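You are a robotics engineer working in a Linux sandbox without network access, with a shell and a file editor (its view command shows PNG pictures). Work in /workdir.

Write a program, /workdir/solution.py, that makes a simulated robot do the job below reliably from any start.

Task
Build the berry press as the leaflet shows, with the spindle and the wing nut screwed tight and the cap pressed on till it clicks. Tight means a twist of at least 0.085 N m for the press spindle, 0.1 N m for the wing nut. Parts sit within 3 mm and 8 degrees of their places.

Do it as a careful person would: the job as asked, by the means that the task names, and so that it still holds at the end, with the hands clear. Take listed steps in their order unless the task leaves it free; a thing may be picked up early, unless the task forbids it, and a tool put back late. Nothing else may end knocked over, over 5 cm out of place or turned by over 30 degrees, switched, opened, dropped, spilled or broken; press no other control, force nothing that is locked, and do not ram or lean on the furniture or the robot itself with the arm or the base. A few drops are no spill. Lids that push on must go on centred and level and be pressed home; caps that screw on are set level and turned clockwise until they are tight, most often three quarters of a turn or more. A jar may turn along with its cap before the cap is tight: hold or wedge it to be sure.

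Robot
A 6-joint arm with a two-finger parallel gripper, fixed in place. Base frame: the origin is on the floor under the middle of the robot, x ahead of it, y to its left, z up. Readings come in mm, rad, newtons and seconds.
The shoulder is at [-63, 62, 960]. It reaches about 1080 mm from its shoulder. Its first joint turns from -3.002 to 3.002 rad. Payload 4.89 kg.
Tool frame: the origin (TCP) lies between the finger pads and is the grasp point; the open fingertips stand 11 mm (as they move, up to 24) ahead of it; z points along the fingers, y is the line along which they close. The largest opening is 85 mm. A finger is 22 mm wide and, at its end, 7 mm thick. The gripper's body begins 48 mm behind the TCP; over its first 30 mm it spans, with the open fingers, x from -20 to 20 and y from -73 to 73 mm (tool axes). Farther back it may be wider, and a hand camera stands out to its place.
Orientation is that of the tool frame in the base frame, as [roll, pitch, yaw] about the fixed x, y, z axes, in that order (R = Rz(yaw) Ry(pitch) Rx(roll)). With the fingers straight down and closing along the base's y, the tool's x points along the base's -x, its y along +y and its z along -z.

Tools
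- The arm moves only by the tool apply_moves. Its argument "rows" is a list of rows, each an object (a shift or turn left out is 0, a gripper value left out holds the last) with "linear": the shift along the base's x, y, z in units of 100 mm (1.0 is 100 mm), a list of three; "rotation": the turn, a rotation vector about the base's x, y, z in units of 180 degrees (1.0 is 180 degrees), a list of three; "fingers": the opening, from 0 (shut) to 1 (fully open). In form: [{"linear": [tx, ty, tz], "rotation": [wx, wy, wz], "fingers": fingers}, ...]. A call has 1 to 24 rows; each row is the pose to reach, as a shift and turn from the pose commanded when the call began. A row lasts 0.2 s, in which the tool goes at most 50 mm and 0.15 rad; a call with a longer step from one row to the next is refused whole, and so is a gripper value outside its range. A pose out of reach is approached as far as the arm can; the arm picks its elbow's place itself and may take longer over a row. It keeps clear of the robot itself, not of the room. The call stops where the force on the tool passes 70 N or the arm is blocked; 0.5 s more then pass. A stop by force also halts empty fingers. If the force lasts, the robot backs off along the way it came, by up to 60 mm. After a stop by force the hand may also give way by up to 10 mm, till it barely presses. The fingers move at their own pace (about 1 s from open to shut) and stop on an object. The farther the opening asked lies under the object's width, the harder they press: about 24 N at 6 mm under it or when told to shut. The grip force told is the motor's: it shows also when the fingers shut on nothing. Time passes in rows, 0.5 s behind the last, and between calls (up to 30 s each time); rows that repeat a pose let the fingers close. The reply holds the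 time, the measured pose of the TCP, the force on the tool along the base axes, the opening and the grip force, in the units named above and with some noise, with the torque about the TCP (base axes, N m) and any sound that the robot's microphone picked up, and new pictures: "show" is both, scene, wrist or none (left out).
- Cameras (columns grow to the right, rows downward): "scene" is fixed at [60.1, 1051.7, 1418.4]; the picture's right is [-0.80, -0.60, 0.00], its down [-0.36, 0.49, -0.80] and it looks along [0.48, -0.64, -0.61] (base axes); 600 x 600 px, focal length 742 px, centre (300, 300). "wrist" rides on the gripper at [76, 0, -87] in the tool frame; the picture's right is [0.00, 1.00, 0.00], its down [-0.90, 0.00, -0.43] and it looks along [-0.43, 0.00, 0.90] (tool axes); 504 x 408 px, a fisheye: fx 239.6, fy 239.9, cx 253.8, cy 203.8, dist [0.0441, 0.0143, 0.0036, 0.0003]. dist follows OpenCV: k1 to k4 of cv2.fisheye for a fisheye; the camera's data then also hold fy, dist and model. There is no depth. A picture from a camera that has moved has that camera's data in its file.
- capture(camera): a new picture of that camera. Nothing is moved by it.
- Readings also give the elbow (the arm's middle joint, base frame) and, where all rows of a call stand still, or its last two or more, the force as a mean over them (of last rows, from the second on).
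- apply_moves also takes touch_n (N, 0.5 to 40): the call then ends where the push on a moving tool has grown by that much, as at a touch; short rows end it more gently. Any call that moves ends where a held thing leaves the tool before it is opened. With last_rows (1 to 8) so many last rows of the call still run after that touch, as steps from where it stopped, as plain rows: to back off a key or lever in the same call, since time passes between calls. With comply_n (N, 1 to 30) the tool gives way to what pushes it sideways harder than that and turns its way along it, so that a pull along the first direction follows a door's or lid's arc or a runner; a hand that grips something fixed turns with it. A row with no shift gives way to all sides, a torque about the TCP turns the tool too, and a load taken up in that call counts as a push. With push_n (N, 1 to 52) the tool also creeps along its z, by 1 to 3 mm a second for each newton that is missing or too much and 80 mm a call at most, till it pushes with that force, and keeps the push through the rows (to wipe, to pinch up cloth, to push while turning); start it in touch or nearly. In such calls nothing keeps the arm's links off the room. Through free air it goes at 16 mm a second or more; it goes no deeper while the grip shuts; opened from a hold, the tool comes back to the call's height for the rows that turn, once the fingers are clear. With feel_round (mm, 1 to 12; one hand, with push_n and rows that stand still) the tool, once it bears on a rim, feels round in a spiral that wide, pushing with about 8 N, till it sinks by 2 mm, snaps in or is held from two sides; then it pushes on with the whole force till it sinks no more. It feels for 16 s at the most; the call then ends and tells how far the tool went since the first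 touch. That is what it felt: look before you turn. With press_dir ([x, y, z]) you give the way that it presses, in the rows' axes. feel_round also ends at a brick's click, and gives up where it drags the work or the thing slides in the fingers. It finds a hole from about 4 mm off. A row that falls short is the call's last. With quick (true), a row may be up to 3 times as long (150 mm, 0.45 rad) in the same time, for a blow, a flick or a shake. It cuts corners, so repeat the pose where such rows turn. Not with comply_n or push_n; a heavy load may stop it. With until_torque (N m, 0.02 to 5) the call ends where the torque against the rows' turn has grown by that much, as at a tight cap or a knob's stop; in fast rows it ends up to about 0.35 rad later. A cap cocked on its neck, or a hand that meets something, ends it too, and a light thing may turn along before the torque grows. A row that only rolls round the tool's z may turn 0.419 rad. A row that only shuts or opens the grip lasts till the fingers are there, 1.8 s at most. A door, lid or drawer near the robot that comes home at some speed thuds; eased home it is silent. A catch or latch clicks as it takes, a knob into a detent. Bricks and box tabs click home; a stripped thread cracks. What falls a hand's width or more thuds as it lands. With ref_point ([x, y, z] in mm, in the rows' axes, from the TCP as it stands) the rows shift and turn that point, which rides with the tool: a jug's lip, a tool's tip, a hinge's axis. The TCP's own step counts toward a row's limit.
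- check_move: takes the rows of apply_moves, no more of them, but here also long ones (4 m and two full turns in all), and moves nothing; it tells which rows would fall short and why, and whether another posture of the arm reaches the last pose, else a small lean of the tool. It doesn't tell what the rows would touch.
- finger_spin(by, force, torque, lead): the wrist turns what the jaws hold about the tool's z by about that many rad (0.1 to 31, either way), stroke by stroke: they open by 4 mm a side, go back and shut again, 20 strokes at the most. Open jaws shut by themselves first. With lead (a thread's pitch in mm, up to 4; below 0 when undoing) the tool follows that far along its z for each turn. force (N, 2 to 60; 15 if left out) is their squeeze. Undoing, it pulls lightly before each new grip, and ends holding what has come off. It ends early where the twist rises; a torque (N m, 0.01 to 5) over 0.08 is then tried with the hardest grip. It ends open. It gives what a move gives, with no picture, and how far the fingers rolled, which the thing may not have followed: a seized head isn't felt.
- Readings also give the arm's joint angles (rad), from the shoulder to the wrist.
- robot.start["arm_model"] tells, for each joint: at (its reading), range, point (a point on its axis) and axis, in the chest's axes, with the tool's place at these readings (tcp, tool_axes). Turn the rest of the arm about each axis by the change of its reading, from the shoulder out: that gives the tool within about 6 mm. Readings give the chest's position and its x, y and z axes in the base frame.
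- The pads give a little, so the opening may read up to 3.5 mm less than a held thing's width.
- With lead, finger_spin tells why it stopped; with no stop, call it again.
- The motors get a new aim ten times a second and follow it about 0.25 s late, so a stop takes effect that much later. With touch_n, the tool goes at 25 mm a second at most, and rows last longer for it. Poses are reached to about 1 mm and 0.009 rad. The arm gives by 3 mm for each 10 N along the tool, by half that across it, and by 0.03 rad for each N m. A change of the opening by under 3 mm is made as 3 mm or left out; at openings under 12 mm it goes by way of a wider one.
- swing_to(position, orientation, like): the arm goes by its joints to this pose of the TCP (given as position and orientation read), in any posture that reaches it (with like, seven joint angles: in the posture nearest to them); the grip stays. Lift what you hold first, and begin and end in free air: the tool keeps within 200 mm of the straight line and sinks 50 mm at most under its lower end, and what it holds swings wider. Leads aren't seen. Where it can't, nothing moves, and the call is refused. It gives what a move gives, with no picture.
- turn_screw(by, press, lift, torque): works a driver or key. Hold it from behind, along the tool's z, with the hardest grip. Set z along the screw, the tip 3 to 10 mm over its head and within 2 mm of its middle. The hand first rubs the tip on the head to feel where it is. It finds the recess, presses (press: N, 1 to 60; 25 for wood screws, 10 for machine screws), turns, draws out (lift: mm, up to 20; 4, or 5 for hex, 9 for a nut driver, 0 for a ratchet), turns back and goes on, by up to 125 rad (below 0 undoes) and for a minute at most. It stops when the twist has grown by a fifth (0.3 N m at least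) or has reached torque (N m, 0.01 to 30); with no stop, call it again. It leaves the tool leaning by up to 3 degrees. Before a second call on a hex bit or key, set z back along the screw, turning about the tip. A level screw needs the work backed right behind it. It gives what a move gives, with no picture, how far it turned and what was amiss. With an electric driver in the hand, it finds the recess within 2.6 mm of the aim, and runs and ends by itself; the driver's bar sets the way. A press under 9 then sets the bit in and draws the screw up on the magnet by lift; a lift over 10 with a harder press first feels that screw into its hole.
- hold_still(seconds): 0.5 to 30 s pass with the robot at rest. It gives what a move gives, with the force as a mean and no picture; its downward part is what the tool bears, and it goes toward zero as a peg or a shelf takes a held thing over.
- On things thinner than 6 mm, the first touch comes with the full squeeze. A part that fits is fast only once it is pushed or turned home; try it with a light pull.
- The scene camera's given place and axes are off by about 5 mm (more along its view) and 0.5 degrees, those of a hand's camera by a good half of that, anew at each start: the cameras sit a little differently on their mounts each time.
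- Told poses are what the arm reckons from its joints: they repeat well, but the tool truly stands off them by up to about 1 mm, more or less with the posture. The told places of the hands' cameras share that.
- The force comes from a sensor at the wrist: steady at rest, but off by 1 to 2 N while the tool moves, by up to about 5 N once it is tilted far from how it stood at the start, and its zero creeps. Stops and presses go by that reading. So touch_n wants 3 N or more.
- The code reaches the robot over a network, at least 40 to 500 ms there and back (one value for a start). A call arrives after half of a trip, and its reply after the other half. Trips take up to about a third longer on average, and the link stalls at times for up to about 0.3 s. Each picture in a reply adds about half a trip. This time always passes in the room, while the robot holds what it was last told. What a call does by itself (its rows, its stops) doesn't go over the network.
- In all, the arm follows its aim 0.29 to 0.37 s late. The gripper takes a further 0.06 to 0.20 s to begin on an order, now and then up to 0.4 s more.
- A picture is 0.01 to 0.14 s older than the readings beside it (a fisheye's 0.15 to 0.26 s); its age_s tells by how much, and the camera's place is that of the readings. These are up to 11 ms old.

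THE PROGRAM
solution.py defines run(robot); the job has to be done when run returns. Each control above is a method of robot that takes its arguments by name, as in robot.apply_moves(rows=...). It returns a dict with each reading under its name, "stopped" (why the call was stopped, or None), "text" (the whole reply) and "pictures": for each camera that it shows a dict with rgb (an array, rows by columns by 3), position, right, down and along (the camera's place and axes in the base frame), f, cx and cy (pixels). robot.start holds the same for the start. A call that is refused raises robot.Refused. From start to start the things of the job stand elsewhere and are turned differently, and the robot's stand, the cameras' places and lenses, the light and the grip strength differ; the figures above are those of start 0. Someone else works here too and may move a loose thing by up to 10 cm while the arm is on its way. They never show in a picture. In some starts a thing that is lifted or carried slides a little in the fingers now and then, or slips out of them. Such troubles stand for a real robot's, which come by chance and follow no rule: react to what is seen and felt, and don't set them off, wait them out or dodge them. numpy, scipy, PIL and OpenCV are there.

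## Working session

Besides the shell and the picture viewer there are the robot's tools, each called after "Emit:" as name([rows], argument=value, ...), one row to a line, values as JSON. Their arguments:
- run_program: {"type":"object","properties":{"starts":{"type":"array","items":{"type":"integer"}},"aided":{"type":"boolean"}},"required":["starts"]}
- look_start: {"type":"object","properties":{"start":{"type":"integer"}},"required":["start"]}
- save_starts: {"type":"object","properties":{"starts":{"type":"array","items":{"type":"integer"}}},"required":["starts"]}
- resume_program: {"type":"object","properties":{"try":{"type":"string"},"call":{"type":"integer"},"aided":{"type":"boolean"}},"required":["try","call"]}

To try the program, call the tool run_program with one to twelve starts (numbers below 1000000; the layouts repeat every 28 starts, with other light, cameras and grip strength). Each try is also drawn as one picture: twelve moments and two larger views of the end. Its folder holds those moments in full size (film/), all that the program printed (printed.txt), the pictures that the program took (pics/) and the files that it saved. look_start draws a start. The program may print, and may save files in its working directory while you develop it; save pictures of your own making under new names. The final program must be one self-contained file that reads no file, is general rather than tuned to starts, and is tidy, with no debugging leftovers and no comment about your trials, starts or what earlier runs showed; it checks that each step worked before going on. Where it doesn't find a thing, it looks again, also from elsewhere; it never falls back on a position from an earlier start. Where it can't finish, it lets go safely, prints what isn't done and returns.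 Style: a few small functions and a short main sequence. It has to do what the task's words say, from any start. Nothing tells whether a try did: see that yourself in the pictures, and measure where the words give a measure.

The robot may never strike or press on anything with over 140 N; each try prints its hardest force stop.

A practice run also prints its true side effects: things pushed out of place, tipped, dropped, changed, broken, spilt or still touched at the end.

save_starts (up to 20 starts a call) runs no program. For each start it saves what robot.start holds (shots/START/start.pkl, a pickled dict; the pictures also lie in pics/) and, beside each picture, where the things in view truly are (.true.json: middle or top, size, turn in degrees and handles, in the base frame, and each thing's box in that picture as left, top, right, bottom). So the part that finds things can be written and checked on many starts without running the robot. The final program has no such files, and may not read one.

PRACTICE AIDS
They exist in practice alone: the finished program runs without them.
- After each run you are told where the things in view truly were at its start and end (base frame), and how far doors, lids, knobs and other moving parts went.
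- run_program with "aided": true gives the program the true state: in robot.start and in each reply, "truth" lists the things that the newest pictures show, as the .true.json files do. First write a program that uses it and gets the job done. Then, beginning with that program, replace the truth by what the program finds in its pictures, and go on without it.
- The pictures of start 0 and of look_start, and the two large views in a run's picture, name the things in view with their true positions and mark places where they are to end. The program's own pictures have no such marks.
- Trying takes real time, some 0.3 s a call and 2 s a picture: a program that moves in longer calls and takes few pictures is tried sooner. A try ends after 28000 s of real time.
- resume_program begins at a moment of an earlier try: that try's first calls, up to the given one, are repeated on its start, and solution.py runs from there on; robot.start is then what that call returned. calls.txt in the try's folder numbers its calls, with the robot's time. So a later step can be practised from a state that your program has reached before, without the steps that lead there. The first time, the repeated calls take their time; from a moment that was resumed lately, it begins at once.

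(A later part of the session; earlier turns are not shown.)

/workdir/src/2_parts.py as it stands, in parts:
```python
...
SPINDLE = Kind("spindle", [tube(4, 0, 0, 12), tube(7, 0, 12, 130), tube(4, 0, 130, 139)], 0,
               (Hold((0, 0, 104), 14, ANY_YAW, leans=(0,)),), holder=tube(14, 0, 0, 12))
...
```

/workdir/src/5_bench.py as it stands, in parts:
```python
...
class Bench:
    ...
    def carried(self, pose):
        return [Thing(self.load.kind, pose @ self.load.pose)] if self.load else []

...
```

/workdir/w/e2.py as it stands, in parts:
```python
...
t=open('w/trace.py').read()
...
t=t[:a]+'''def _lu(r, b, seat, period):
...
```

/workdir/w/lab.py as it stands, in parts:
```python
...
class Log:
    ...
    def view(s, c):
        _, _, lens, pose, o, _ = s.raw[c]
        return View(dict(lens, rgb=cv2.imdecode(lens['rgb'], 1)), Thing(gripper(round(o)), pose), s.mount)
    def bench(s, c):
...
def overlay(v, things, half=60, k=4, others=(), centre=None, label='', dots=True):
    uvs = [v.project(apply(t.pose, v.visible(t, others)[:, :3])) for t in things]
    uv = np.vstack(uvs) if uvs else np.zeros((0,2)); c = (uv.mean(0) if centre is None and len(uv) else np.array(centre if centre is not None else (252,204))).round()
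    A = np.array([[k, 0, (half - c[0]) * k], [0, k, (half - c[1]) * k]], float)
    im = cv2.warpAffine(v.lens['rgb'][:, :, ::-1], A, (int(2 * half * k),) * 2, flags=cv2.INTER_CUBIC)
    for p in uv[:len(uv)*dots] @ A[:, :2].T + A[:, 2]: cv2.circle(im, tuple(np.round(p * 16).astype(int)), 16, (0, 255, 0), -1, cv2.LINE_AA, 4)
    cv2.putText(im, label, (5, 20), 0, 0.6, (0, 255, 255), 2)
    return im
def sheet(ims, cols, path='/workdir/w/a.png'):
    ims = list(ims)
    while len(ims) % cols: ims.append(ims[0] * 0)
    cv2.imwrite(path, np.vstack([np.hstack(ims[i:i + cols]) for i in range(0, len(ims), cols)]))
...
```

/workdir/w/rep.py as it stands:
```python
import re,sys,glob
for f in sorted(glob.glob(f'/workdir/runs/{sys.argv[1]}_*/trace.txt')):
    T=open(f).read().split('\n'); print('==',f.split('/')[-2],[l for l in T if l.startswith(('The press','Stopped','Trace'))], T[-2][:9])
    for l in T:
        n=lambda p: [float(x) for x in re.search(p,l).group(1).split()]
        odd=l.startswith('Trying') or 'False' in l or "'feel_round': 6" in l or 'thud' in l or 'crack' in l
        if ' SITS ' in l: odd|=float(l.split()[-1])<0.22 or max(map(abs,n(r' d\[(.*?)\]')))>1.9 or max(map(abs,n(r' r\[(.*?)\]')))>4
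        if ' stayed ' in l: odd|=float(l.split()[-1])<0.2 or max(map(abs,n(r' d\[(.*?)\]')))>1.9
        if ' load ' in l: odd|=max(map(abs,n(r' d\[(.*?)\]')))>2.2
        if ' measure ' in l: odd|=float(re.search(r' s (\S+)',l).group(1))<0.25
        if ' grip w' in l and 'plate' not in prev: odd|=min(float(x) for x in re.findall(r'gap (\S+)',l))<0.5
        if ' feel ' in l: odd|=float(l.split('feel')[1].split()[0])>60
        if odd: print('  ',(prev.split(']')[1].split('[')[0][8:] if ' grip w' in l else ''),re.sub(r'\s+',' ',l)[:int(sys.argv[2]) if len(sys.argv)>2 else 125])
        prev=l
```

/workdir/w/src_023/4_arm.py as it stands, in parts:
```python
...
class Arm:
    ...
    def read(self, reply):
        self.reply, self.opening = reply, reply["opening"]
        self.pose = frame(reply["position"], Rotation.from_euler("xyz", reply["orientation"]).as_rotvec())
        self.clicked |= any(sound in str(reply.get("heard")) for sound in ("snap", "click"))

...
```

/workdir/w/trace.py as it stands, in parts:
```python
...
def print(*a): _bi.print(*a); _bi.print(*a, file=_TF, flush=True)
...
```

Emit:
run_program(starts=[80,70,65,68,66,76,78,82,83,74,57,64])

```text
start 80: the program ran to its end; ended at 1216 s after 516 calls; force stops 0; side effects: none; picture: runs/025_start80/film.png
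truly, at the start (base frame, mm): iron press pan middle [472.0, 541.0, 769.0], turned -173.0 degrees; oak stave middle [375.0, 850.0, 785.0], turned 0.0 degrees; oak stave middle [375.0, 805.0, 785.0], turned 0.0 degrees; oak stave middle [375.0, 760.0, 785.0], turned 0.0 degrees; oak stave middle [375.0, 715.0, 785.0], turned 0.0 degrees; oak stave middle [375.0, 670.0, 785.0], turned 0.0 degrees; oak stave middle [435.0, 850.0, 785.0], turned 0.0 degrees; oak stave middle [435.0, 805.0, 785.0], turned 0.0 degrees; oak stave middle [435.0, 760.0, 785.0], turned 0.0 degrees; oak stave middle [435.0, 715.0, 785.0], turned 0.0 degrees; oak stave middle [435.0, 670.0, 785.0], turned 0.0 degrees; steel hoop middle [545.0, 760.0, 757.0], turned -90.0 degrees; pressing plate middle [555.0, 260.0, 783.0], turned -90.0 degrees; pressing block middle [450.0, 355.0, 757.0], turned -90.0 degrees; pressing block middle [380.0, 355.0, 757.0], turned -90.0 degrees; thrust washer middle [369.0, 235.0, 754.0], turned 102.0 degrees
truly, at the end (base frame, mm): iron press pan middle [472.0, 541.0, 769.0], turned -173.0 degrees; oak stave middle [463.0, 484.0, 809.0], turned -11.0 degrees; oak stave middle [509.0, 564.0, 809.0], turned -47.0 degrees; oak stave middle [437.0, 499.0, 809.0], turned -47.0 degrees; oak stave middle [522.0, 537.0, 809.0], turned 96.0 degrees; oak stave middle [431.0, 555.0, 809.0], turned 61.0 degrees; oak stave middle [425.0, 526.0, 809.0], turned -84.0 degrees; oak stave middle [516.0, 508.0, 809.0], turned 61.0 degrees; oak stave middle [453.0, 576.0, 809.0], turned 24.0 degrees; oak stave middle [494.0, 487.0, 809.0], turned 25.0 degrees; oak stave middle [483.0, 579.0, 809.0], turned -11.0 degrees; steel hoop middle [474.0, 531.0, 835.0], turned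 7.0 degrees; pressing plate middle [473.0, 531.0, 817.0], turned -42.0 degrees; pressing block middle [473.0, 532.0, 857.0], turned -174.0 degrees; pressing block middle [474.0, 531.0, 871.0], turned -83.0 degrees; thrust washer middle [473.0, 531.0, 882.0], turned 109.0 degrees
The press is built.

start 70: the program ran to its end; ended at 1117 s after 506 calls; force stops 0; side effects: none; picture: runs/025_start70/film.png
truly, at the start (base frame, mm): iron press pan middle [439.0, 578.0, 769.0], turned 43.0 degrees; oak stave middle [325.0, 900.0, 785.0], turned 0.0 degrees; oak stave middle [325.0, 855.0, 785.0], turned 0.0 degrees; oak stave middle [325.0, 810.0, 785.0], turned 0.0 degrees; oak stave middle [325.0, 765.0, 785.0], turned 0.0 degrees; oak stave middle [325.0, 720.0, 785.0], turned 0.0 degrees; oak stave middle [385.0, 900.0, 785.0], turned 0.0 degrees; oak stave middle [385.0, 855.0, 785.0], turned 0.0 degrees; oak stave middle [385.0, 810.0, 785.0], turned 0.0 degrees; oak stave middle [385.0, 765.0, 785.0], turned 0.0 degrees; oak stave middle [385.0, 720.0, 785.0], turned 0.0 degrees; steel hoop middle [495.0, 810.0, 757.0], turned -90.0 degrees; pressing plate middle [505.0, 310.0, 783.0], turned -90.0 degrees; pressing block middle [400.0, 405.0, 757.0], turned -90.0 degrees; pressing block middle [296.0, 385.0, 757.0], turned 37.0 degrees; thrust washer middle [498.0, 138.0, 744.0], turned -102.0 degrees
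truly, at the end (base frame, mm): iron press pan middle [439.0, 578.0, 769.0], turned 42.0 degrees; oak stave middle [412.0, 629.0, 809.0], turned 24.0 degrees; oak stave middle [422.0, 538.0, 809.0], turned -12.0 degrees; oak stave middle [442.0, 633.0, 809.0], turned -12.0 degrees; oak stave middle [397.0, 553.0, 809.0], turned 132.0 degrees; oak stave middle [481.0, 591.0, 809.0], turned 97.0 degrees; oak stave middle [468.0, 618.0, 809.0], turned -48.0 degrees; oak stave middle [384.0, 580.0, 809.0], turned -84.0 degrees; oak stave middle [475.0, 561.0, 809.0], turned 61.0 degrees; oak stave middle [390.0, 609.0, 809.0], turned 60.0 degrees; oak stave middle [452.0, 541.0, 809.0], turned 25.0 degrees; steel hoop middle [433.0, 586.0, 835.0], turned 42.0 degrees; pressing plate middle [432.0, 585.0, 817.0], turned -77.0 degrees; pressing block middle [432.0, 586.0, 857.0], turned -137.0 degrees; pressing block middle [433.0, 585.0, 871.0], turned 132.0 degrees; thrust washer middle [432.0, 585.0, 882.0], turned -61.0 degrees
Trying again: the hoop has moved.
The press is built.

start 65: the program ran to its end; ended at 1282 s after 499 calls; force stops 0; side effects: none; picture: runs/025_start65/film.png
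truly, at the start (base frame, mm): iron press pan middle [393.0, 592.0, 769.0], turned 102.0 degrees; oak stave middle [375.0, 900.0, 785.0], turned 0.0 degrees; oak stave middle [375.0, 855.0, 785.0], turned 0.0 degrees; oak stave middle [375.0, 810.0, 785.0], turned 0.0 degrees; oak stave middle [375.0, 765.0, 785.0], turned 0.0 degrees; oak stave middle [375.0, 720.0, 785.0], turned 0.0 degrees; oak stave middle [435.0, 900.0, 785.0], turned 0.0 degrees; oak stave middle [435.0, 855.0, 785.0], turned 0.0 degrees; oak stave middle [435.0, 810.0, 785.0], turned 0.0 degrees; oak stave middle [435.0, 765.0, 785.0], turned 0.0 degrees; oak stave middle [435.0, 720.0, 785.0], turned 0.0 degrees; steel hoop middle [545.0, 810.0, 757.0], turned -90.0 degrees; pressing plate middle [555.0, 310.0, 783.0], turned -90.0 degrees; pressing block middle [450.0, 405.0, 757.0], turned -90.0 degrees; pressing block middle [345.0, 397.0, 757.0], turned 167.0 degrees; thrust washer middle [373.0, 182.0, 744.0], turned -82.0 degrees
truly, at the end (base frame, mm): iron press pan middle [393.0, 592.0, 769.0], turned 102.0 degrees; oak stave middle [335.0, 594.0, 809.0], turned -97.0 degrees; oak stave middle [419.0, 557.0, 809.0], turned -132.0 degrees; oak stave middle [348.0, 622.0, 809.0], turned 47.0 degrees; oak stave middle [393.0, 541.0, 809.0], turned 12.0 degrees; oak stave middle [403.0, 634.0, 809.0], turned -24.0 degrees; oak stave middle [374.0, 637.0, 809.0], turned 12.0 degrees; oak stave middle [363.0, 545.0, 809.0], turned -24.0 degrees; oak stave middle [425.0, 613.0, 809.0], turned 120.0 degrees; oak stave middle [341.0, 565.0, 809.0], turned 120.0 degrees; oak stave middle [431.0, 584.0, 809.0], turned 84.0 degrees; steel hoop middle [384.0, 588.0, 835.0], turned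 102.0 degrees; pressing plate middle [383.0, 589.0, 817.0], turned -78.0 degrees; pressing block middle [383.0, 589.0, 857.0], turned -78.0 degrees; pressing block middle [383.0, 589.0, 871.0], turned -169.0 degrees; thrust washer middle [384.0, 590.0, 882.0], turned -130.0 degrees
The press is built.

start 68: the program ran to its end; ended at 1048 s after 485 calls; force stops 0; side effects: none; picture: runs/025_start68/film.png
truly, at the start (base frame, mm): iron press pan middle [605.0, 470.0, 769.0], turned -90.0 degrees; oak stave middle [475.0, 800.0, 785.0], turned 0.0 degrees; oak stave middle [475.0, 755.0, 785.0], turned 0.0 degrees; oak stave middle [475.0, 710.0, 785.0], turned 0.0 degrees; oak stave middle [475.0, 665.0, 785.0], turned 0.0 degrees; oak stave middle [475.0, 620.0, 785.0], turned 0.0 degrees; oak stave middle [535.0, 800.0, 785.0], turned 0.0 degrees; oak stave middle [535.0, 755.0, 785.0], turned 0.0 degrees; oak stave middle [535.0, 710.0, 785.0], turned 0.0 degrees; oak stave middle [535.0, 665.0, 785.0], turned 0.0 degrees; oak stave middle [535.0, 620.0, 785.0], turned 0.0 degrees; steel hoop middle [443.0, 482.0, 757.0], turned 86.0 degrees; pressing plate middle [655.0, 210.0, 783.0], turned -90.0 degrees; pressing block middle [550.0, 305.0, 757.0], turned -90.0 degrees; pressing block middle [480.0, 305.0, 757.0], turned -90.0 degrees; thrust washer middle [704.0, 81.0, 744.0], turned -179.0 degrees
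truly, at the end (base frame, mm): iron press pan middle [605.0, 470.0, 769.0], turned -90.0 degrees; oak stave middle [661.0, 455.0, 809.0], turned 72.0 degrees; oak stave middle [587.0, 509.0, 809.0], turned 36.0 degrees; oak stave middle [644.0, 431.0, 809.0], turned 36.0 degrees; oak stave middle [615.0, 518.0, 809.0], turned 0.0 degrees; oak stave middle [587.0, 430.0, 809.0], turned -36.0 degrees; oak stave middle [615.0, 421.0, 809.0], turned 0.0 degrees; oak stave middle [644.0, 509.0, 809.0], turned -36.0 degrees; oak stave middle [569.0, 455.0, 809.0], turned 108.0 degrees; oak stave middle [661.0, 485.0, 809.0], turned 108.0 degrees; oak stave middle [569.0, 485.0, 809.0], turned 72.0 degrees; steel hoop middle [615.0, 470.0, 835.0], turned 90.0 degrees; pressing plate middle [615.0, 469.0, 817.0], turned -60.0 degrees; pressing block middle [615.0, 470.0, 857.0], turned -90.0 degrees; pressing block middle [615.0, 470.0, 871.0], turned -180.0 degrees; thrust washer middle [615.0, 469.0, 882.0], turned -58.0 degrees
The press is built.

start 66: the program ran to its end; ended at 1126 s after 403 calls; force stops 0; side effects: none; picture: runs/025_start66/film.png
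truly, at the start (base frame, mm): iron press pan middle [555.0, 420.0, 769.0], turned -90.0 degrees; oak stave middle [425.0, 750.0, 785.0], turned 0.0 degrees; oak stave middle [425.0, 705.0, 785.0], turned 0.0 degrees; oak stave middle [425.0, 660.0, 785.0], turned 0.0 degrees; oak stave middle [425.0, 615.0, 785.0], turned 0.0 degrees; oak stave middle [425.0, 570.0, 785.0], turned 0.0 degrees; oak stave middle [485.0, 750.0, 785.0], turned 0.0 degrees; oak stave middle [485.0, 705.0, 785.0], turned 0.0 degrees; oak stave middle [485.0, 660.0, 785.0], turned 0.0 degrees; oak stave middle [485.0, 615.0, 785.0], turned 0.0 degrees; oak stave middle [485.0, 570.0, 785.0], turned 0.0 degrees; steel hoop middle [595.0, 660.0, 757.0], turned -90.0 degrees; pressing plate middle [605.0, 160.0, 783.0], turned -90.0 degrees; pressing block middle [390.0, 331.0, 757.0], turned -117.0 degrees; pressing block middle [430.0, 255.0, 757.0], turned -90.0 degrees; thrust washer middle [624.0, 58.0, 754.0], turned 83.0 degrees
truly, at the end (base frame, mm): iron press pan middle [555.0, 420.0, 769.0], turned -90.0 degrees; oak stave middle [612.0, 405.0, 809.0], turned 72.0 degrees; oak stave middle [594.0, 460.0, 809.0], turned -36.0 degrees; oak stave middle [612.0, 435.0, 809.0], turned 108.0 degrees; steel hoop middle [566.0, 420.0, 835.0], turned 90.0 degrees; pressing plate middle [605.0, 160.0, 783.0], turned -90.0 degrees; pressing block middle [430.0, 255.0, 757.0], turned -90.0 degrees; thrust washer middle [624.0, 58.0, 754.0], turned 83.0 degrees; press spindle middle [668.0, 279.0, 785.0], turned -90.0 degrees; wing nut middle [387.0, 154.0, 758.0], turned 79.0 degrees; spindle cap middle [409.0, 4.0, 750.0], turned -141.0 degrees
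Trying again: the spindle did not go in.
Trying again: the spindle did not go in.
Trying again: the spindle did not go in.
Trying again: the spindle did not go in.
Trying again: the spindle did not go in.
Trying again: the spindle did not go in.
Trying again: the spindle did not go in.
Trying again: the spindle was not found.
Stopped: the spindle could not be fitted. Not done: spindle, plate, block, block, washer, wing nut, cap.

start 76: the program ran to its end; ended at 1071 s after 488 calls; force stops 0; side effects: none; picture: runs/025_start76/film.png
truly, at the start (base frame, mm): iron press pan middle [324.0, 529.0, 769.0], turned 53.0 degrees; oak stave middle [325.0, 850.0, 785.0], turned 0.0 degrees; oak stave middle [325.0, 805.0, 785.0], turned 0.0 degrees; oak stave middle [325.0, 760.0, 785.0], turned 0.0 degrees; oak stave middle [325.0, 715.0, 785.0], turned 0.0 degrees; oak stave middle [325.0, 670.0, 785.0], turned 0.0 degrees; oak stave middle [385.0, 850.0, 785.0], turned 0.0 degrees; oak stave middle [385.0, 805.0, 785.0], turned 0.0 degrees; oak stave middle [385.0, 760.0, 785.0], turned 0.0 degrees; oak stave middle [385.0, 715.0, 785.0], turned 0.0 degrees; oak stave middle [385.0, 670.0, 785.0], turned 0.0 degrees; steel hoop middle [495.0, 760.0, 757.0], turned -90.0 degrees; pressing plate middle [505.0, 260.0, 783.0], turned -90.0 degrees; pressing block middle [400.0, 355.0, 757.0], turned -90.0 degrees; pressing block middle [330.0, 355.0, 757.0], turned -90.0 degrees; thrust washer middle [400.0, 265.0, 754.0], turned -90.0 degrees
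truly, at the end (base frame, mm): iron press pan middle [324.0, 529.0, 769.0], turned 53.0 degrees; oak stave middle [288.0, 575.0, 809.0], turned 35.0 degrees; oak stave middle [315.0, 486.0, 809.0], turned -2.0 degrees; oak stave middle [317.0, 584.0, 809.0], turned -1.0 degrees; oak stave middle [286.0, 497.0, 809.0], turned -37.0 degrees; oak stave middle [363.0, 550.0, 809.0], turned 107.0 degrees; oak stave middle [345.0, 574.0, 809.0], turned -37.0 degrees; oak stave middle [270.0, 521.0, 809.0], turned 107.0 degrees; oak stave middle [362.0, 519.0, 809.0], turned 71.0 degrees; oak stave middle [270.0, 552.0, 809.0], turned 71.0 degrees; oak stave middle [344.0, 495.0, 809.0], turned 35.0 degrees; steel hoop middle [316.0, 535.0, 835.0], turned 53.0 degrees; pressing plate middle [316.0, 535.0, 817.0], turned -67.0 degrees; pressing block middle [316.0, 535.0, 857.0], turned -127.0 degrees; pressing block middle [316.0, 536.0, 871.0], turned 142.0 degrees; thrust washer middle [316.0, 535.0, 882.0], turned -69.0 degrees
The press is built.

start 78: the program ran to its end; ended at 1159 s after 507 calls; force stops 0; side effects: none; picture: runs/025_start78/film.png
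truly, at the start (base frame, mm): iron press pan middle [362.0, 542.0, 769.0], turned 13.0 degrees; oak stave middle [325.0, 850.0, 785.0], turned 0.0 degrees; oak stave middle [325.0, 805.0, 785.0], turned 0.0 degrees; oak stave middle [325.0, 760.0, 785.0], turned 0.0 degrees; oak stave middle [325.0, 715.0, 785.0], turned 0.0 degrees; oak stave middle [325.0, 670.0, 785.0], turned 0.0 degrees; oak stave middle [385.0, 850.0, 785.0], turned 0.0 degrees; oak stave middle [385.0, 805.0, 785.0], turned 0.0 degrees; oak stave middle [385.0, 760.0, 785.0], turned 0.0 degrees; oak stave middle [385.0, 715.0, 785.0], turned 0.0 degrees; oak stave middle [385.0, 670.0, 785.0], turned 0.0 degrees; steel hoop middle [495.0, 760.0, 757.0], turned -90.0 degrees; pressing plate middle [505.0, 260.0, 783.0], turned -90.0 degrees; pressing block middle [400.0, 355.0, 757.0], turned -90.0 degrees; pressing block middle [300.0, 369.0, 757.0], turned 1.0 degrees; thrust washer middle [425.0, 95.0, 744.0], turned -87.0 degrees
truly, at the end (base frame, mm): iron press pan middle [362.0, 543.0, 769.0], turned 13.0 degrees; oak stave middle [364.0, 601.0, 809.0], turned -5.0 degrees; oak stave middle [329.0, 516.0, 809.0], turned 139.0 degrees; oak stave middle [393.0, 589.0, 809.0], turned 139.0 degrees; oak stave middle [313.0, 542.0, 809.0], turned 103.0 degrees; oak stave middle [405.0, 534.0, 809.0], turned 67.0 degrees; oak stave middle [407.0, 564.0, 809.0], turned -77.0 degrees; oak stave middle [316.0, 572.0, 809.0], turned 67.0 degrees; oak stave middle [385.0, 511.0, 809.0], turned 31.0 degrees; oak stave middle [335.0, 595.0, 809.0], turned 31.0 degrees; oak stave middle [356.0, 504.0, 809.0], turned -5.0 degrees; steel hoop middle [362.0, 553.0, 835.0], turned 13.0 degrees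; pressing plate middle [360.0, 553.0, 817.0], turned -72.0 degrees; pressing block middle [360.0, 553.0, 857.0], turned -167.0 degrees; pressing block middle [360.0, 553.0, 871.0], turned 103.0 degrees; thrust washer middle [361.0, 553.0, 882.0], turned -43.0 degrees
The press is built.

start 82: the program ran to its end; ended at 1422 s after 572 calls; force stops 0; side effects: none; picture: runs/025_start82/film.png
truly, at the start (base frame, mm): iron press pan middle [325.0, 554.0, 769.0], turned 81.0 degrees; oak stave middle [325.0, 850.0, 785.0], turned 0.0 degrees; oak stave middle [325.0, 805.0, 785.0], turned 0.0 degrees; oak stave middle [325.0, 760.0, 785.0], turned 0.0 degrees; oak stave middle [325.0, 715.0, 785.0], turned 0.0 degrees; oak stave middle [325.0, 670.0, 785.0], turned 0.0 degrees; oak stave middle [385.0, 850.0, 785.0], turned 0.0 degrees; oak stave middle [385.0, 805.0, 785.0], turned 0.0 degrees; oak stave middle [385.0, 760.0, 785.0], turned 0.0 degrees; oak stave middle [385.0, 715.0, 785.0], turned 0.0 degrees; oak stave middle [385.0, 670.0, 785.0], turned 0.0 degrees; steel hoop middle [495.0, 760.0, 757.0], turned -90.0 degrees; pressing plate middle [505.0, 260.0, 783.0], turned -90.0 degrees; pressing block middle [400.0, 355.0, 757.0], turned -90.0 degrees; pressing block middle [299.0, 343.0, 757.0], turned 125.0 degrees; thrust washer middle [400.0, 265.0, 754.0], turned -90.0 degrees
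truly, at the end (base frame, mm): iron press pan middle [325.0, 554.0, 769.0], turned 81.0 degrees; oak stave middle [272.0, 579.0, 809.0], turned 63.0 degrees; oak stave middle [337.0, 513.0, 809.0], turned 27.0 degrees; oak stave middle [293.0, 600.0, 809.0], turned 26.0 degrees; oak stave middle [307.0, 509.0, 809.0], turned -10.0 degrees; oak stave middle [350.0, 591.0, 809.0], turned 135.0 degrees; oak stave middle [322.0, 604.0, 809.0], turned -9.0 degrees; oak stave middle [280.0, 522.0, 809.0], turned 135.0 degrees; oak stave middle [363.0, 564.0, 809.0], turned 99.0 degrees; oak stave middle [267.0, 549.0, 809.0], turned 99.0 degrees; oak stave middle [358.0, 534.0, 809.0], turned 63.0 degrees; steel hoop middle [315.0, 558.0, 835.0], turned 81.0 degrees; pressing plate middle [315.0, 556.0, 817.0], turned -69.0 degrees; pressing block middle [315.0, 556.0, 857.0], turned -99.0 degrees; pressing block middle [315.0, 556.0, 871.0], turned -9.0 degrees; thrust washer middle [315.0, 557.0, 882.0], turned -71.0 degrees
Trying again: the block has moved.
Trying again: the block slipped out of the fingers.
The press is built.

start 83: the program ran to its end; ended at 1113 s after 478 calls; force stops 0; side effects: none; picture: runs/025_start83/film.png
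truly, at the start (base frame, mm): iron press pan middle [583.0, 448.0, 769.0], turned -5.0 degrees; oak stave middle [475.0, 800.0, 785.0], turned 0.0 degrees; oak stave middle [475.0, 755.0, 785.0], turned 0.0 degrees; oak stave middle [475.0, 710.0, 785.0], turned 0.0 degrees; oak stave middle [475.0, 665.0, 785.0], turned 0.0 degrees; oak stave middle [475.0, 620.0, 785.0], turned 0.0 degrees; oak stave middle [535.0, 800.0, 785.0], turned 0.0 degrees; oak stave middle [535.0, 755.0, 785.0], turned 0.0 degrees; oak stave middle [535.0, 710.0, 785.0], turned 0.0 degrees; oak stave middle [535.0, 665.0, 785.0], turned 0.0 degrees; oak stave middle [535.0, 620.0, 785.0], turned 0.0 degrees; steel hoop middle [645.0, 710.0, 757.0], turned -90.0 degrees; pressing plate middle [655.0, 210.0, 783.0], turned -90.0 degrees; pressing block middle [550.0, 305.0, 757.0], turned -90.0 degrees; pressing block middle [446.0, 366.0, 757.0], turned -128.0 degrees; thrust washer middle [550.0, 215.0, 754.0], turned -90.0 degrees
truly, at the end (base frame, mm): iron press pan middle [583.0, 448.0, 769.0], turned -5.0 degrees; oak stave middle [604.0, 503.0, 809.0], turned -23.0 degrees; oak stave middle [543.0, 433.0, 809.0], turned -59.0 degrees; oak stave middle [626.0, 483.0, 809.0], turned -59.0 degrees; oak stave middle [536.0, 462.0, 809.0], turned 85.0 degrees; oak stave middle [621.0, 426.0, 809.0], turned 49.0 degrees; oak stave middle [633.0, 453.0, 809.0], turned 85.0 degrees; oak stave middle [548.0, 489.0, 809.0], turned 49.0 degrees; oak stave middle [595.0, 411.0, 809.0], turned 13.0 degrees; oak stave middle [574.0, 505.0, 809.0], turned 13.0 degrees; oak stave middle [565.0, 413.0, 809.0], turned -23.0 degrees; steel hoop middle [586.0, 457.0, 835.0], turned -5.0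 degrees; pressing plate middle [584.0, 458.0, 817.0], turned -65.0 degrees; pressing block middle [585.0, 459.0, 857.0], turned 175.0 degrees; pressing block middle [585.0, 458.0, 871.0], turned -95.0 degrees; thrust washer middle [584.0, 458.0, 882.0], turned -64.0 degrees
The press is built.

start 74: the program ran to its end; ended at 1165 s after 491 calls; force stops 0; side effects: none; picture: runs/025_start74/film.png
truly, at the start (base frame, mm): iron press pan middle [424.0, 551.0, 769.0], turned 76.0 degrees; oak stave middle [425.0, 850.0, 785.0], turned 0.0 degrees; oak stave middle [425.0, 805.0, 785.0], turned 0.0 degrees; oak stave middle [425.0, 760.0, 785.0], turned 0.0 degrees; oak stave middle [425.0, 715.0, 785.0], turned 0.0 degrees; oak stave middle [425.0, 670.0, 785.0], turned 0.0 degrees; oak stave middle [485.0, 850.0, 785.0], turned 0.0 degrees; oak stave middle [485.0, 805.0, 785.0], turned 0.0 degrees; oak stave middle [485.0, 760.0, 785.0], turned 0.0 degrees; oak stave middle [485.0, 715.0, 785.0], turned 0.0 degrees; oak stave middle [485.0, 670.0, 785.0], turned 0.0 degrees; steel hoop middle [595.0, 760.0, 757.0], turned -90.0 degrees; pressing plate middle [605.0, 260.0, 783.0], turned -90.0 degrees; pressing block middle [500.0, 355.0, 757.0], turned -90.0 degrees; pressing block middle [395.0, 367.0, 757.0], turned 152.0 degrees; thrust washer middle [500.0, 265.0, 754.0], turned -90.0 degrees
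truly, at the end (base frame, mm): iron press pan middle [424.0, 550.0, 769.0], turned 76.0 degrees; oak stave middle [373.0, 578.0, 809.0], turned -122.0 degrees; oak stave middle [432.0, 507.0, 809.0], turned 22.0 degrees; oak stave middle [395.0, 597.0, 809.0], turned 22.0 degrees; oak stave middle [402.0, 505.0, 809.0], turned -14.0 degrees; oak stave middle [451.0, 583.0, 809.0], turned 130.0 degrees; oak stave middle [426.0, 599.0, 809.0], turned -14.0 degrees; oak stave middle [377.0, 521.0, 809.0], turned -50.0 degrees; oak stave middle [462.0, 556.0, 809.0], turned 94.0 degrees; oak stave middle [366.0, 549.0, 809.0], turned 94.0 degrees; oak stave middle [455.0, 527.0, 809.0], turned 58.0 degrees; steel hoop middle [414.0, 551.0, 835.0], turned 76.0 degrees; pressing plate middle [414.0, 552.0, 817.0], turned -44.0 degrees; pressing block middle [414.0, 553.0, 857.0], turned -104.0 degrees; pressing block middle [414.0, 552.0, 871.0], turned 166.0 degrees; thrust washer middle [414.0, 552.0, 882.0], turned -75.0 degrees
Trying again: the hoop has moved.
The press is built.

start 57: the program ran to its end; ended at 1114 s after 513 calls; force stops 0; side effects: none; picture: runs/025_start57/film.png
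truly, at the start (base frame, mm): iron press pan middle [386.0, 595.0, 769.0], turned -72.0 degrees; oak stave middle [375.0, 900.0, 785.0], turned 0.0 degrees; oak stave middle [375.0, 855.0, 785.0], turned 0.0 degrees; oak stave middle [375.0, 810.0, 785.0], turned 0.0 degrees; oak stave middle [375.0, 765.0, 785.0], turned 0.0 degrees; oak stave middle [375.0, 720.0, 785.0], turned 0.0 degrees; oak stave middle [435.0, 900.0, 785.0], turned 0.0 degrees; oak stave middle [435.0, 855.0, 785.0], turned 0.0 degrees; oak stave middle [435.0, 810.0, 785.0], turned 0.0 degrees; oak stave middle [435.0, 765.0, 785.0], turned 0.0 degrees; oak stave middle [435.0, 720.0, 785.0], turned 0.0 degrees; steel hoop middle [545.0, 810.0, 757.0], turned -90.0 degrees; pressing plate middle [555.0, 310.0, 783.0], turned -90.0 degrees; pressing block middle [450.0, 405.0, 757.0], turned -90.0 degrees; pressing block middle [380.0, 405.0, 757.0], turned -90.0 degrees; thrust washer middle [351.0, 300.0, 754.0], turned -26.0 degrees
truly, at the end (base frame, mm): iron press pan middle [386.0, 595.0, 769.0], turned -72.0 degrees; oak stave middle [444.0, 597.0, 809.0], turned -90.0 degrees; oak stave middle [356.0, 626.0, 809.0], turned -126.0 degrees; oak stave middle [435.0, 569.0, 809.0], turned 54.0 degrees; oak stave middle [380.0, 644.0, 809.0], turned 18.0 degrees; oak stave middle [380.0, 552.0, 809.0], turned -18.0 degrees; oak stave middle [410.0, 552.0, 809.0], turned 18.0 degrees; oak stave middle [410.0, 644.0, 809.0], turned -18.0 degrees; oak stave middle [356.0, 569.0, 809.0], turned 126.0 degrees; oak stave middle [435.0, 626.0, 809.0], turned 126.0 degrees; oak stave middle [347.0, 598.0, 809.0], turned 90.0 degrees; steel hoop middle [396.0, 597.0, 835.0], turned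 108.0 degrees; pressing plate middle [395.0, 597.0, 817.0], turned -69.0 degrees; pressing block middle [396.0, 598.0, 857.0], turned -72.0 degrees; pressing block middle [395.0, 597.0, 871.0], turned -162.0 degrees; thrust washer middle [395.0, 598.0, 882.0], turned -39.0 degrees
The press is built.

start 64: the program ran to its end; ended at 1027 s after 474 calls; force stops 0; side effects: none; picture: runs/025_start64/film.png
truly, at the start (base frame, mm): iron press pan middle [531.0, 548.0, 769.0], turned -172.0 degrees; oak stave middle [375.0, 850.0, 785.0], turned 0.0 degrees; oak stave middle [375.0, 805.0, 785.0], turned 0.0 degrees; oak stave middle [375.0, 760.0, 785.0], turned 0.0 degrees; oak stave middle [375.0, 715.0, 785.0], turned 0.0 degrees; oak stave middle [375.0, 670.0, 785.0], turned 0.0 degrees; oak stave middle [435.0, 850.0, 785.0], turned 0.0 degrees; oak stave middle [435.0, 805.0, 785.0], turned 0.0 degrees; oak stave middle [435.0, 760.0, 785.0], turned 0.0 degrees; oak stave middle [435.0, 715.0, 785.0], turned 0.0 degrees; oak stave middle [435.0, 670.0, 785.0], turned 0.0 degrees; steel hoop middle [545.0, 760.0, 757.0], turned -90.0 degrees; pressing plate middle [430.0, 109.0, 773.0], turned 87.0 degrees; pressing block middle [450.0, 355.0, 757.0], turned -90.0 degrees; pressing block middle [380.0, 355.0, 757.0], turned -90.0 degrees; thrust washer middle [556.0, 145.0, 751.0], turned 72.0 degrees
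truly, at the end (base frame, mm): iron press pan middle [531.0, 548.0, 769.0], turned -172.0 degrees; oak stave middle [524.0, 490.0, 809.0], turned -10.0 degrees; oak stave middle [568.0, 572.0, 809.0], turned -46.0 degrees; oak stave middle [498.0, 505.0, 809.0], turned -46.0 degrees; oak stave middle [581.0, 545.0, 809.0], turned 98.0 degrees; oak stave middle [490.0, 561.0, 809.0], turned 62.0 degrees; oak stave middle [485.0, 531.0, 809.0], turned -82.0 degrees; oak stave middle [576.0, 515.0, 809.0], turned 62.0 degrees; oak stave middle [511.0, 582.0, 809.0], turned 26.0 degrees; oak stave middle [554.0, 494.0, 809.0], turned 26.0 degrees; oak stave middle [541.0, 586.0, 809.0], turned -10.0 degrees; steel hoop middle [534.0, 538.0, 835.0], turned 8.0 degrees; pressing plate middle [532.0, 538.0, 817.0], turned 124.0 degrees; pressing block middle [533.0, 538.0, 857.0], turned -172.0 degrees; pressing block middle [532.0, 538.0, 871.0], turned -82.0 degrees; thrust washer middle [533.0, 538.0, 882.0], turned -156.0 degrees
The press is built.
```

```bash
cd /workdir && cp -r src w/src_025; python3 w/rep.py 025 | cut -c1-140 | grep -v 'feel_round.: 6' | head -90; grep -n -A28 'measure True spindle' runs/025_start66/trace.txt | head -45 | cut -c1-260
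```

```text
== 025_start57 ['The press is built.'] [1114.1 c
== 025_start64 ['The press is built.'] [1027.4 c
    [ 667.6 c273] SITS spindle True d[-0.1 0.1 2.4] r[ 0.2 0. -0. ] s 0.47
== 025_start65 ['The press is built.'] [1281.6 c
== 025_start66 ['Stopped: the spindle could not be fitted. Not done: spindle, plate, block, block, washer, wing nut, cap.'] [1126.2 c
    Trying again: the spindle did not go in.
    Trying again: the spindle did not go in.
    Trying again: the spindle did not go in.
    Trying again: the spindle did not go in.
    Trying again: the spindle did not go in.
    Trying again: the spindle did not go in.
    Trying again: the spindle did not go in.
    [1022.5 c345] measure False spindle [609.6 280. 750. ] yaw -0.2 tilt 0.0 s 0.08 d[-1.7 0.8 -4. ] r[ 0.1 -0.3 0. ] []
    Trying again: the spindle was not found.
== 025_start68 ['The press is built.'] [1048.0 c
    [ 319.4 c157] measure False stave [536.1 664.7 749.9] yaw 88.9 tilt 0.0 s 0.19 d[0.1 0.1 0.1] r[ 0. 0. -1.] []
    [ 693.2 c285] SITS spindle True d[0.2 0.1 2.1] r[ 0.1 -0. 0. ] s 0.38
== 025_start70 ['The press is built.'] [1116.4 c
    [ 466.7 c233] stayed hoop False d[-4. -1.4 0. ] r[0. 0. 0.3] s -0.00
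    Trying again: the hoop has moved.
    [ 478.9 c240] measure False hoop [495.8 798.2 747.5] yaw 90.0 tilt 4.1 s -0.03 d[-12.2 -0.5 -2.3] r[ 2.6 3.2 -0.9] []
== 025_start74 ['The press is built.'] [1164.6 c
    [ 500.5 c232] stayed hoop False d[-2. -1. 0.] r[ 0. 0. -0.3] s -0.03
    Trying again: the hoop has moved.
    [ 512.4 c238] measure False hoop [593.8 767.5 753.1] yaw 88.0 tilt 3.1 s -0.02 d[8.2 0.5 3.3] r[-0.9 3. -2. ] []
== 025_start76 ['The press is built.'] [1070.8 c
    [1010.8 c455] stayed cap True d[ 0. -0.3 -3. ] r[-0. 0. -0.] s 0.57
== 025_start78 ['The press is built.'] [1158.9 c
    [ 726.6 c279] SITS spindle True d[-0.1 0.2 2.1] r[-0.1 0.1 -0. ] s 0.43
== 025_start80 ['The press is built.'] [1215.9 c
    [ 742.7 c279] measure False plate [558.6 269.2 746.4] yaw 0.1 tilt 10.3 s -0.01 d[ 3.6 8.4 -3. ] r[10.3 -0.9 0.1] []
    [ 965.5 c386] measure False wing nut [482.1 197.6 750. ] yaw -86.8 tilt 0.0 s 0.01 d[-35.9 8. -11.2] r[ 1.8 65. 2.5] []
== 025_start82 ['The press is built.'] [1420.9 c
    [ 845.6 c302] stayed block False d[-4.2 1.2 0. ] r[ 0. 0. -0.7] s -0.00
    Trying again: the block has moved.
    [ 856.5 c308] measure False block [404. 356.9 752.2] yaw 90.8 tilt 0.3 s -0.01 d[ 2.3 -4.8 2.1] r[-0.3 0.1 0.4] []
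    Trying again: the block slipped out of the fingers.
    [ 945.8 c351] measure False block [303.9 339.7 758. ] yaw 124.0 tilt 8.3 s 0.01 d[-5.4 -2.7 8.1] r[-5. -6.8 -1.2] []
    [1259.3 c500] stayed cap True d[ 2. 1.4 -0. ] r[ 0. 0. -0.] s 0.59
    [1320.2 c526] stayed cap True d[3.6 2.6 0. ] r[0. 0. 0.] s 0.50
    [1349.9 c539] stayed cap True d[ 0. 0. -2.1] r[ 0.4 0. -0. ] s 0.56
== 025_start83 ['The press is built.'] [1112.3 c
89:[ 595.8 c252] measure True spindle [610.2 279.8 750. ] yaw 0.0 tilt 0.0 s 0.41 d[ 0.2  0.4 -0.2] r[0. 0. 0.] [0.39, 0.34]
90-[ 595.8 c252]   grip w 14 yaw 0 lean 0 gap 10.0 | yaw 30 lean 0 gap 10.0 | cost 0 0 0
91-[ 599.6 c254]   stayed spindle True d[ 0.7 -0.1  0. ] r[0. 0. 0.] s 0.41
92-[ 604.2 c255]   feel 0.0  [ 0.3 -0.1] F [-0.5, 0.0, 0.4] o 27.6
93-[ 613.8 c259]   stayed pan True d[-0.1  0.6  0. ] r[ 0.   0.  -0.2] s 0.36
94-[ 620.5 c261]   feel 25.7 touch [0.2 0.1] F [0.3, 0.1, 1.0] o 14.0
95-[ 623.1 c262]    call apply_moves {'push_n': 10, 'press_dir': [0, 0, -1]} stopped: None heard: None [565.5, 420.4, 929.8] F [-0.4, -0.4, 8.8] T [0.02, -0.01, 0.0] o 14.0 []
96-[ 624.6 c263]   feel 25.6 touch [0.4 0. ] F [0.6, 0.2, 1.6] o 14.0
97-[ 642.3 c264]    call apply_moves {'push_n': 10, 'press_dir': [0, 0, -1], 'feel_round': 4} stopped: None heard: None [565.9, 419.2, 927.3] F [0.4, 0.4, 6.4] T [0.06, -0.04, 0.0] o 14.0 []
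98-[ 643.7 c265]   feel 23.2 touch [0.5 0.2] F [-0.4, 0.5, 0.7] o 14.0
99-[ 646.3 c266]    call apply_moves {'push_n': 10, 'press_dir': [0, 0, -1]} stopped: None heard: None [566.3, 419.2, 927.3] F [0.0, -0.3, 8.3] T [0.11, -0.1, -0.01] o 14.0 []
100-[ 647.8 c267]   feel 22.7 touch [-0.2 -0.1] F [-0.3, 0.1, -0.6] o 14.0
101-[ 665.4 c268]    call apply_moves {'push_n': 10, 'press_dir': [0, 0, -1], 'feel_round': 6} stopped: None heard: None [567.2, 425.3, 924.1] F [-0.7, -0.5, 7.6] T [0.09, -0.03, -0.01] o 13.6 []
102-Trying again: the spindle did not go in.
103-[ 676.2 c272]   feel 17.6 touch [0.5 0.2] F [-0.2, 0.0, 0.2] o 13.6
104-[ 678.9 c273]    call apply_moves {'push_n': 10, 'press_dir': [0, 0, -1]} stopped: None heard: None [611.4, 280.0, 892.5] F [-1.6, -0.2, 9.1] T [-0.04, -0.04, 0.0] o 13.6 []
105-[ 680.4 c274]   feel 17.3 touch [-0.1 -0.1] F [-0.2, 0.3, 0.4] o 13.6
106-[ 698.1 c275]    call apply_moves {'push_n': 10, 'press_dir': [0, 0, -1], 'feel_round': 4} stopped: None heard: None [612.0, 279.2, 890.0] F [-1.1, 0.2, 6.7] T [0.0, 0.05, 0.0] o 13.6 []
107-[ 699.5 c276]   feel 15.1 touch [0.5 0.1] F [0.1, -0.2, 0.8] o 13.6
108-[ 702.1 c277]    call apply_moves {'push_n': 10, 'press_dir': [0, 0, -1]} stopped: None heard: None [612.6, 279.4, 890.1] F [-1.4, -0.4, 8.8] T [-0.04, -0.02, 0.0] o 13.6 []
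109-[ 703.6 c278]   feel 14.3 touch [ 0.1 -0.2] F [0.2, 0.5, -1.5] o 13.6
110-[ 721.2 c279]    call apply_moves {'push_n': 10, 'press_dir': [0, 0, -1], 'feel_round': 6} stopped: None heard: None [613.1, 285.2, 887.0] F [-1.5, -3.5, 6.7] T [-0.35, -0.06, 0.01] o 14.5 []
111-Trying again: the spindle did not go in.
112-[ 727.2 c282]   feel 12.3 touch [0.8 0. ] F [-0.2, -0.4, 0.6] o 13.6
113-[ 729.9 c283]    call apply_moves {'push_n': 10, 'press_dir': [0, 0, -1]} stopped: None heard: None [611.5, 279.7, 887.2] F [-1.3, -0.5, 9.1] T [-0.08, 0.03, 0.0] o 13.6 []
114-[ 731.3 c284]   feel 12.2 touch [-0.3  0.3] F [0.2, -0.2, 0.5] o 13.6
115-[ 749.0 c285]    call apply_moves {'push_n': 10, 'press_dir': [0, 0, -1], 'feel_round': 4} stopped: None heard: None [611.9, 279.7, 885.3] F [-1.6, 0.1, 5.3] T [0.02, 0.0, 0.0] o 13.6 []
116-[ 750.4 c286]   feel 10.4 touch [0.4 0. ] F [0.3, 0.5, 0.9] o 13.6
117-[ 753.2 c287]    call apply_moves {'push_n': 10, 'press_dir': [0, 0, -1]} stopped: None heard: None [611.9, 279.7, 885.2] F [-1.3, 0.3, 7.7] T [-0.08, -0.04, 0.0] o 13.6 []
```

```bash
cd /workdir && sed -n 1,12p runs/025_start66/trace.txt | cut -c1-220; sed -n 80,89p runs/025_start66/trace.txt | cut -c1-220; cd w; cat > t42.py <<'EOF'
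exec(open('/workdir/w/lab.py').read())
L=Log('025_start66'); ids=[c for c in L.ids if 248<=c<=260]; print(ids)
ims=[]
for c in ids[:6]:
    v=L.view(c); b=L.bench(c); sp=[t for t in b.loose if t.kind is SPINDLE]+b.carried(b.arm.pose)
    ims.append(overlay(v,sp,half=130,k=2,label=str(c),dots=False))
sheet(ims,3)
EOF
python3 t42.py
```

```text
[  66.9 c32] stock board [524.7 419.6 740. ] yaw -0.1 tilt 0.0 s 0.37 | pan [565.  419.8 749.6] yaw -90.3 tilt 0.0 s 0.57 mount [ 3.  -0.8 -3.5] [ 0.2  0.5 -0.3]
[  66.9 c32]    staves 0.36 0.35 0.34 0.32 0.32 0.30 0.29 0.29 0.28 0.26
[  66.9 c32]    hoop [594.6 659.3 749.8] yaw 90.0 tilt 0.0 s 0.54
[  66.9 c32]    spindle [610.  279.4 750.2] yaw 0.0 tilt 0.0 s 0.51
[  66.9 c32]    plate [604.3 159.8 749.7] yaw -0.0 tilt 0.0 s 0.67
[  66.9 c32]    block [390.  331.1 750. ] yaw 62.5 tilt 0.0 s 0.50
[  66.9 c32]    block [429.6 255.  749.8] yaw 89.8 tilt 0.0 s 0.44
[  66.9 c32]    cap [408.7   3.7 758.7] yaw 0.0 tilt 0.0 s 0.58
[  66.9 c32]    washer [622.5  57.6 749.8] yaw -85.6 tilt 0.0 s 0.47
[  66.9 c32]    wing nut [387.  154.1 765.9] yaw -0.0 tilt 0.0 s 0.41
[ 108.8 c37] measure True stave [485.5 749.8 750. ] yaw 89.3 tilt 0.0 s 0.41 d[ 0.3 -0.3  0.2] r[0.  0.  0.3] [0.25, 0.43]
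[ 108.8 c37]   grip w 9 yaw -1 lean 0 gap 10.0 | yaw -0 lean 0 gap 10.0 | cost 0 1 0
[ 533.5 c222]   feel 3.2 touch [ 0.5 -0. ] F [0.2, 0.2, 1.5] o 8.7
[ 544.5 c228]   SITS stave True d[0.3 0.4 0.3] r[ 0.5 -0.1 -0.4] s 0.43
[ 551.5 c232] measure True hoop [595.2 659.9 749.7] yaw 89.8 tilt 0.0 s 0.55 d[ 0.6 -0.6 -0.1] r[ 0.   0.  -0.1] [0.53, 0.56]
[ 551.5 c232]   grip w 12 yaw -90 lean 0 gap 2.3 | yaw 90 lean 0 gap 7.1 | cost 0 2 30
[ 558.6 c234]   stayed hoop True d[-0.5 -0.1  0. ] r[ 0.   0.  -1.3] s 0.61
[ 561.8 c235]   feel -0.3  [-0.3 -0. ] F [-0.7, 0.2, 0.2] o 25.5
[ 573.5 c240]   stayed pan True d[-0.6 -0.2  0. ] r[ 0.   0.  -0.2] s 0.42
[ 578.8 c242]   feel 3.4 touch [ 0.2 -0.1] F [-1.0, 0.3, -1.2] o 12.0
[ 589.7 c248]   SITS hoop True d[0.1 0.8 0.1] r[-0.2 -0.1  0.1] s 0.56
[ 595.8 c252] measure True spindle [610.2 279.8 750. ] yaw 0.0 tilt 0.0 s 0.41 d[ 0.2  0.4 -0.2] r[0. 0. 0.] [0.39, 0.34]
[248, 250, 252, 254, 259]
```

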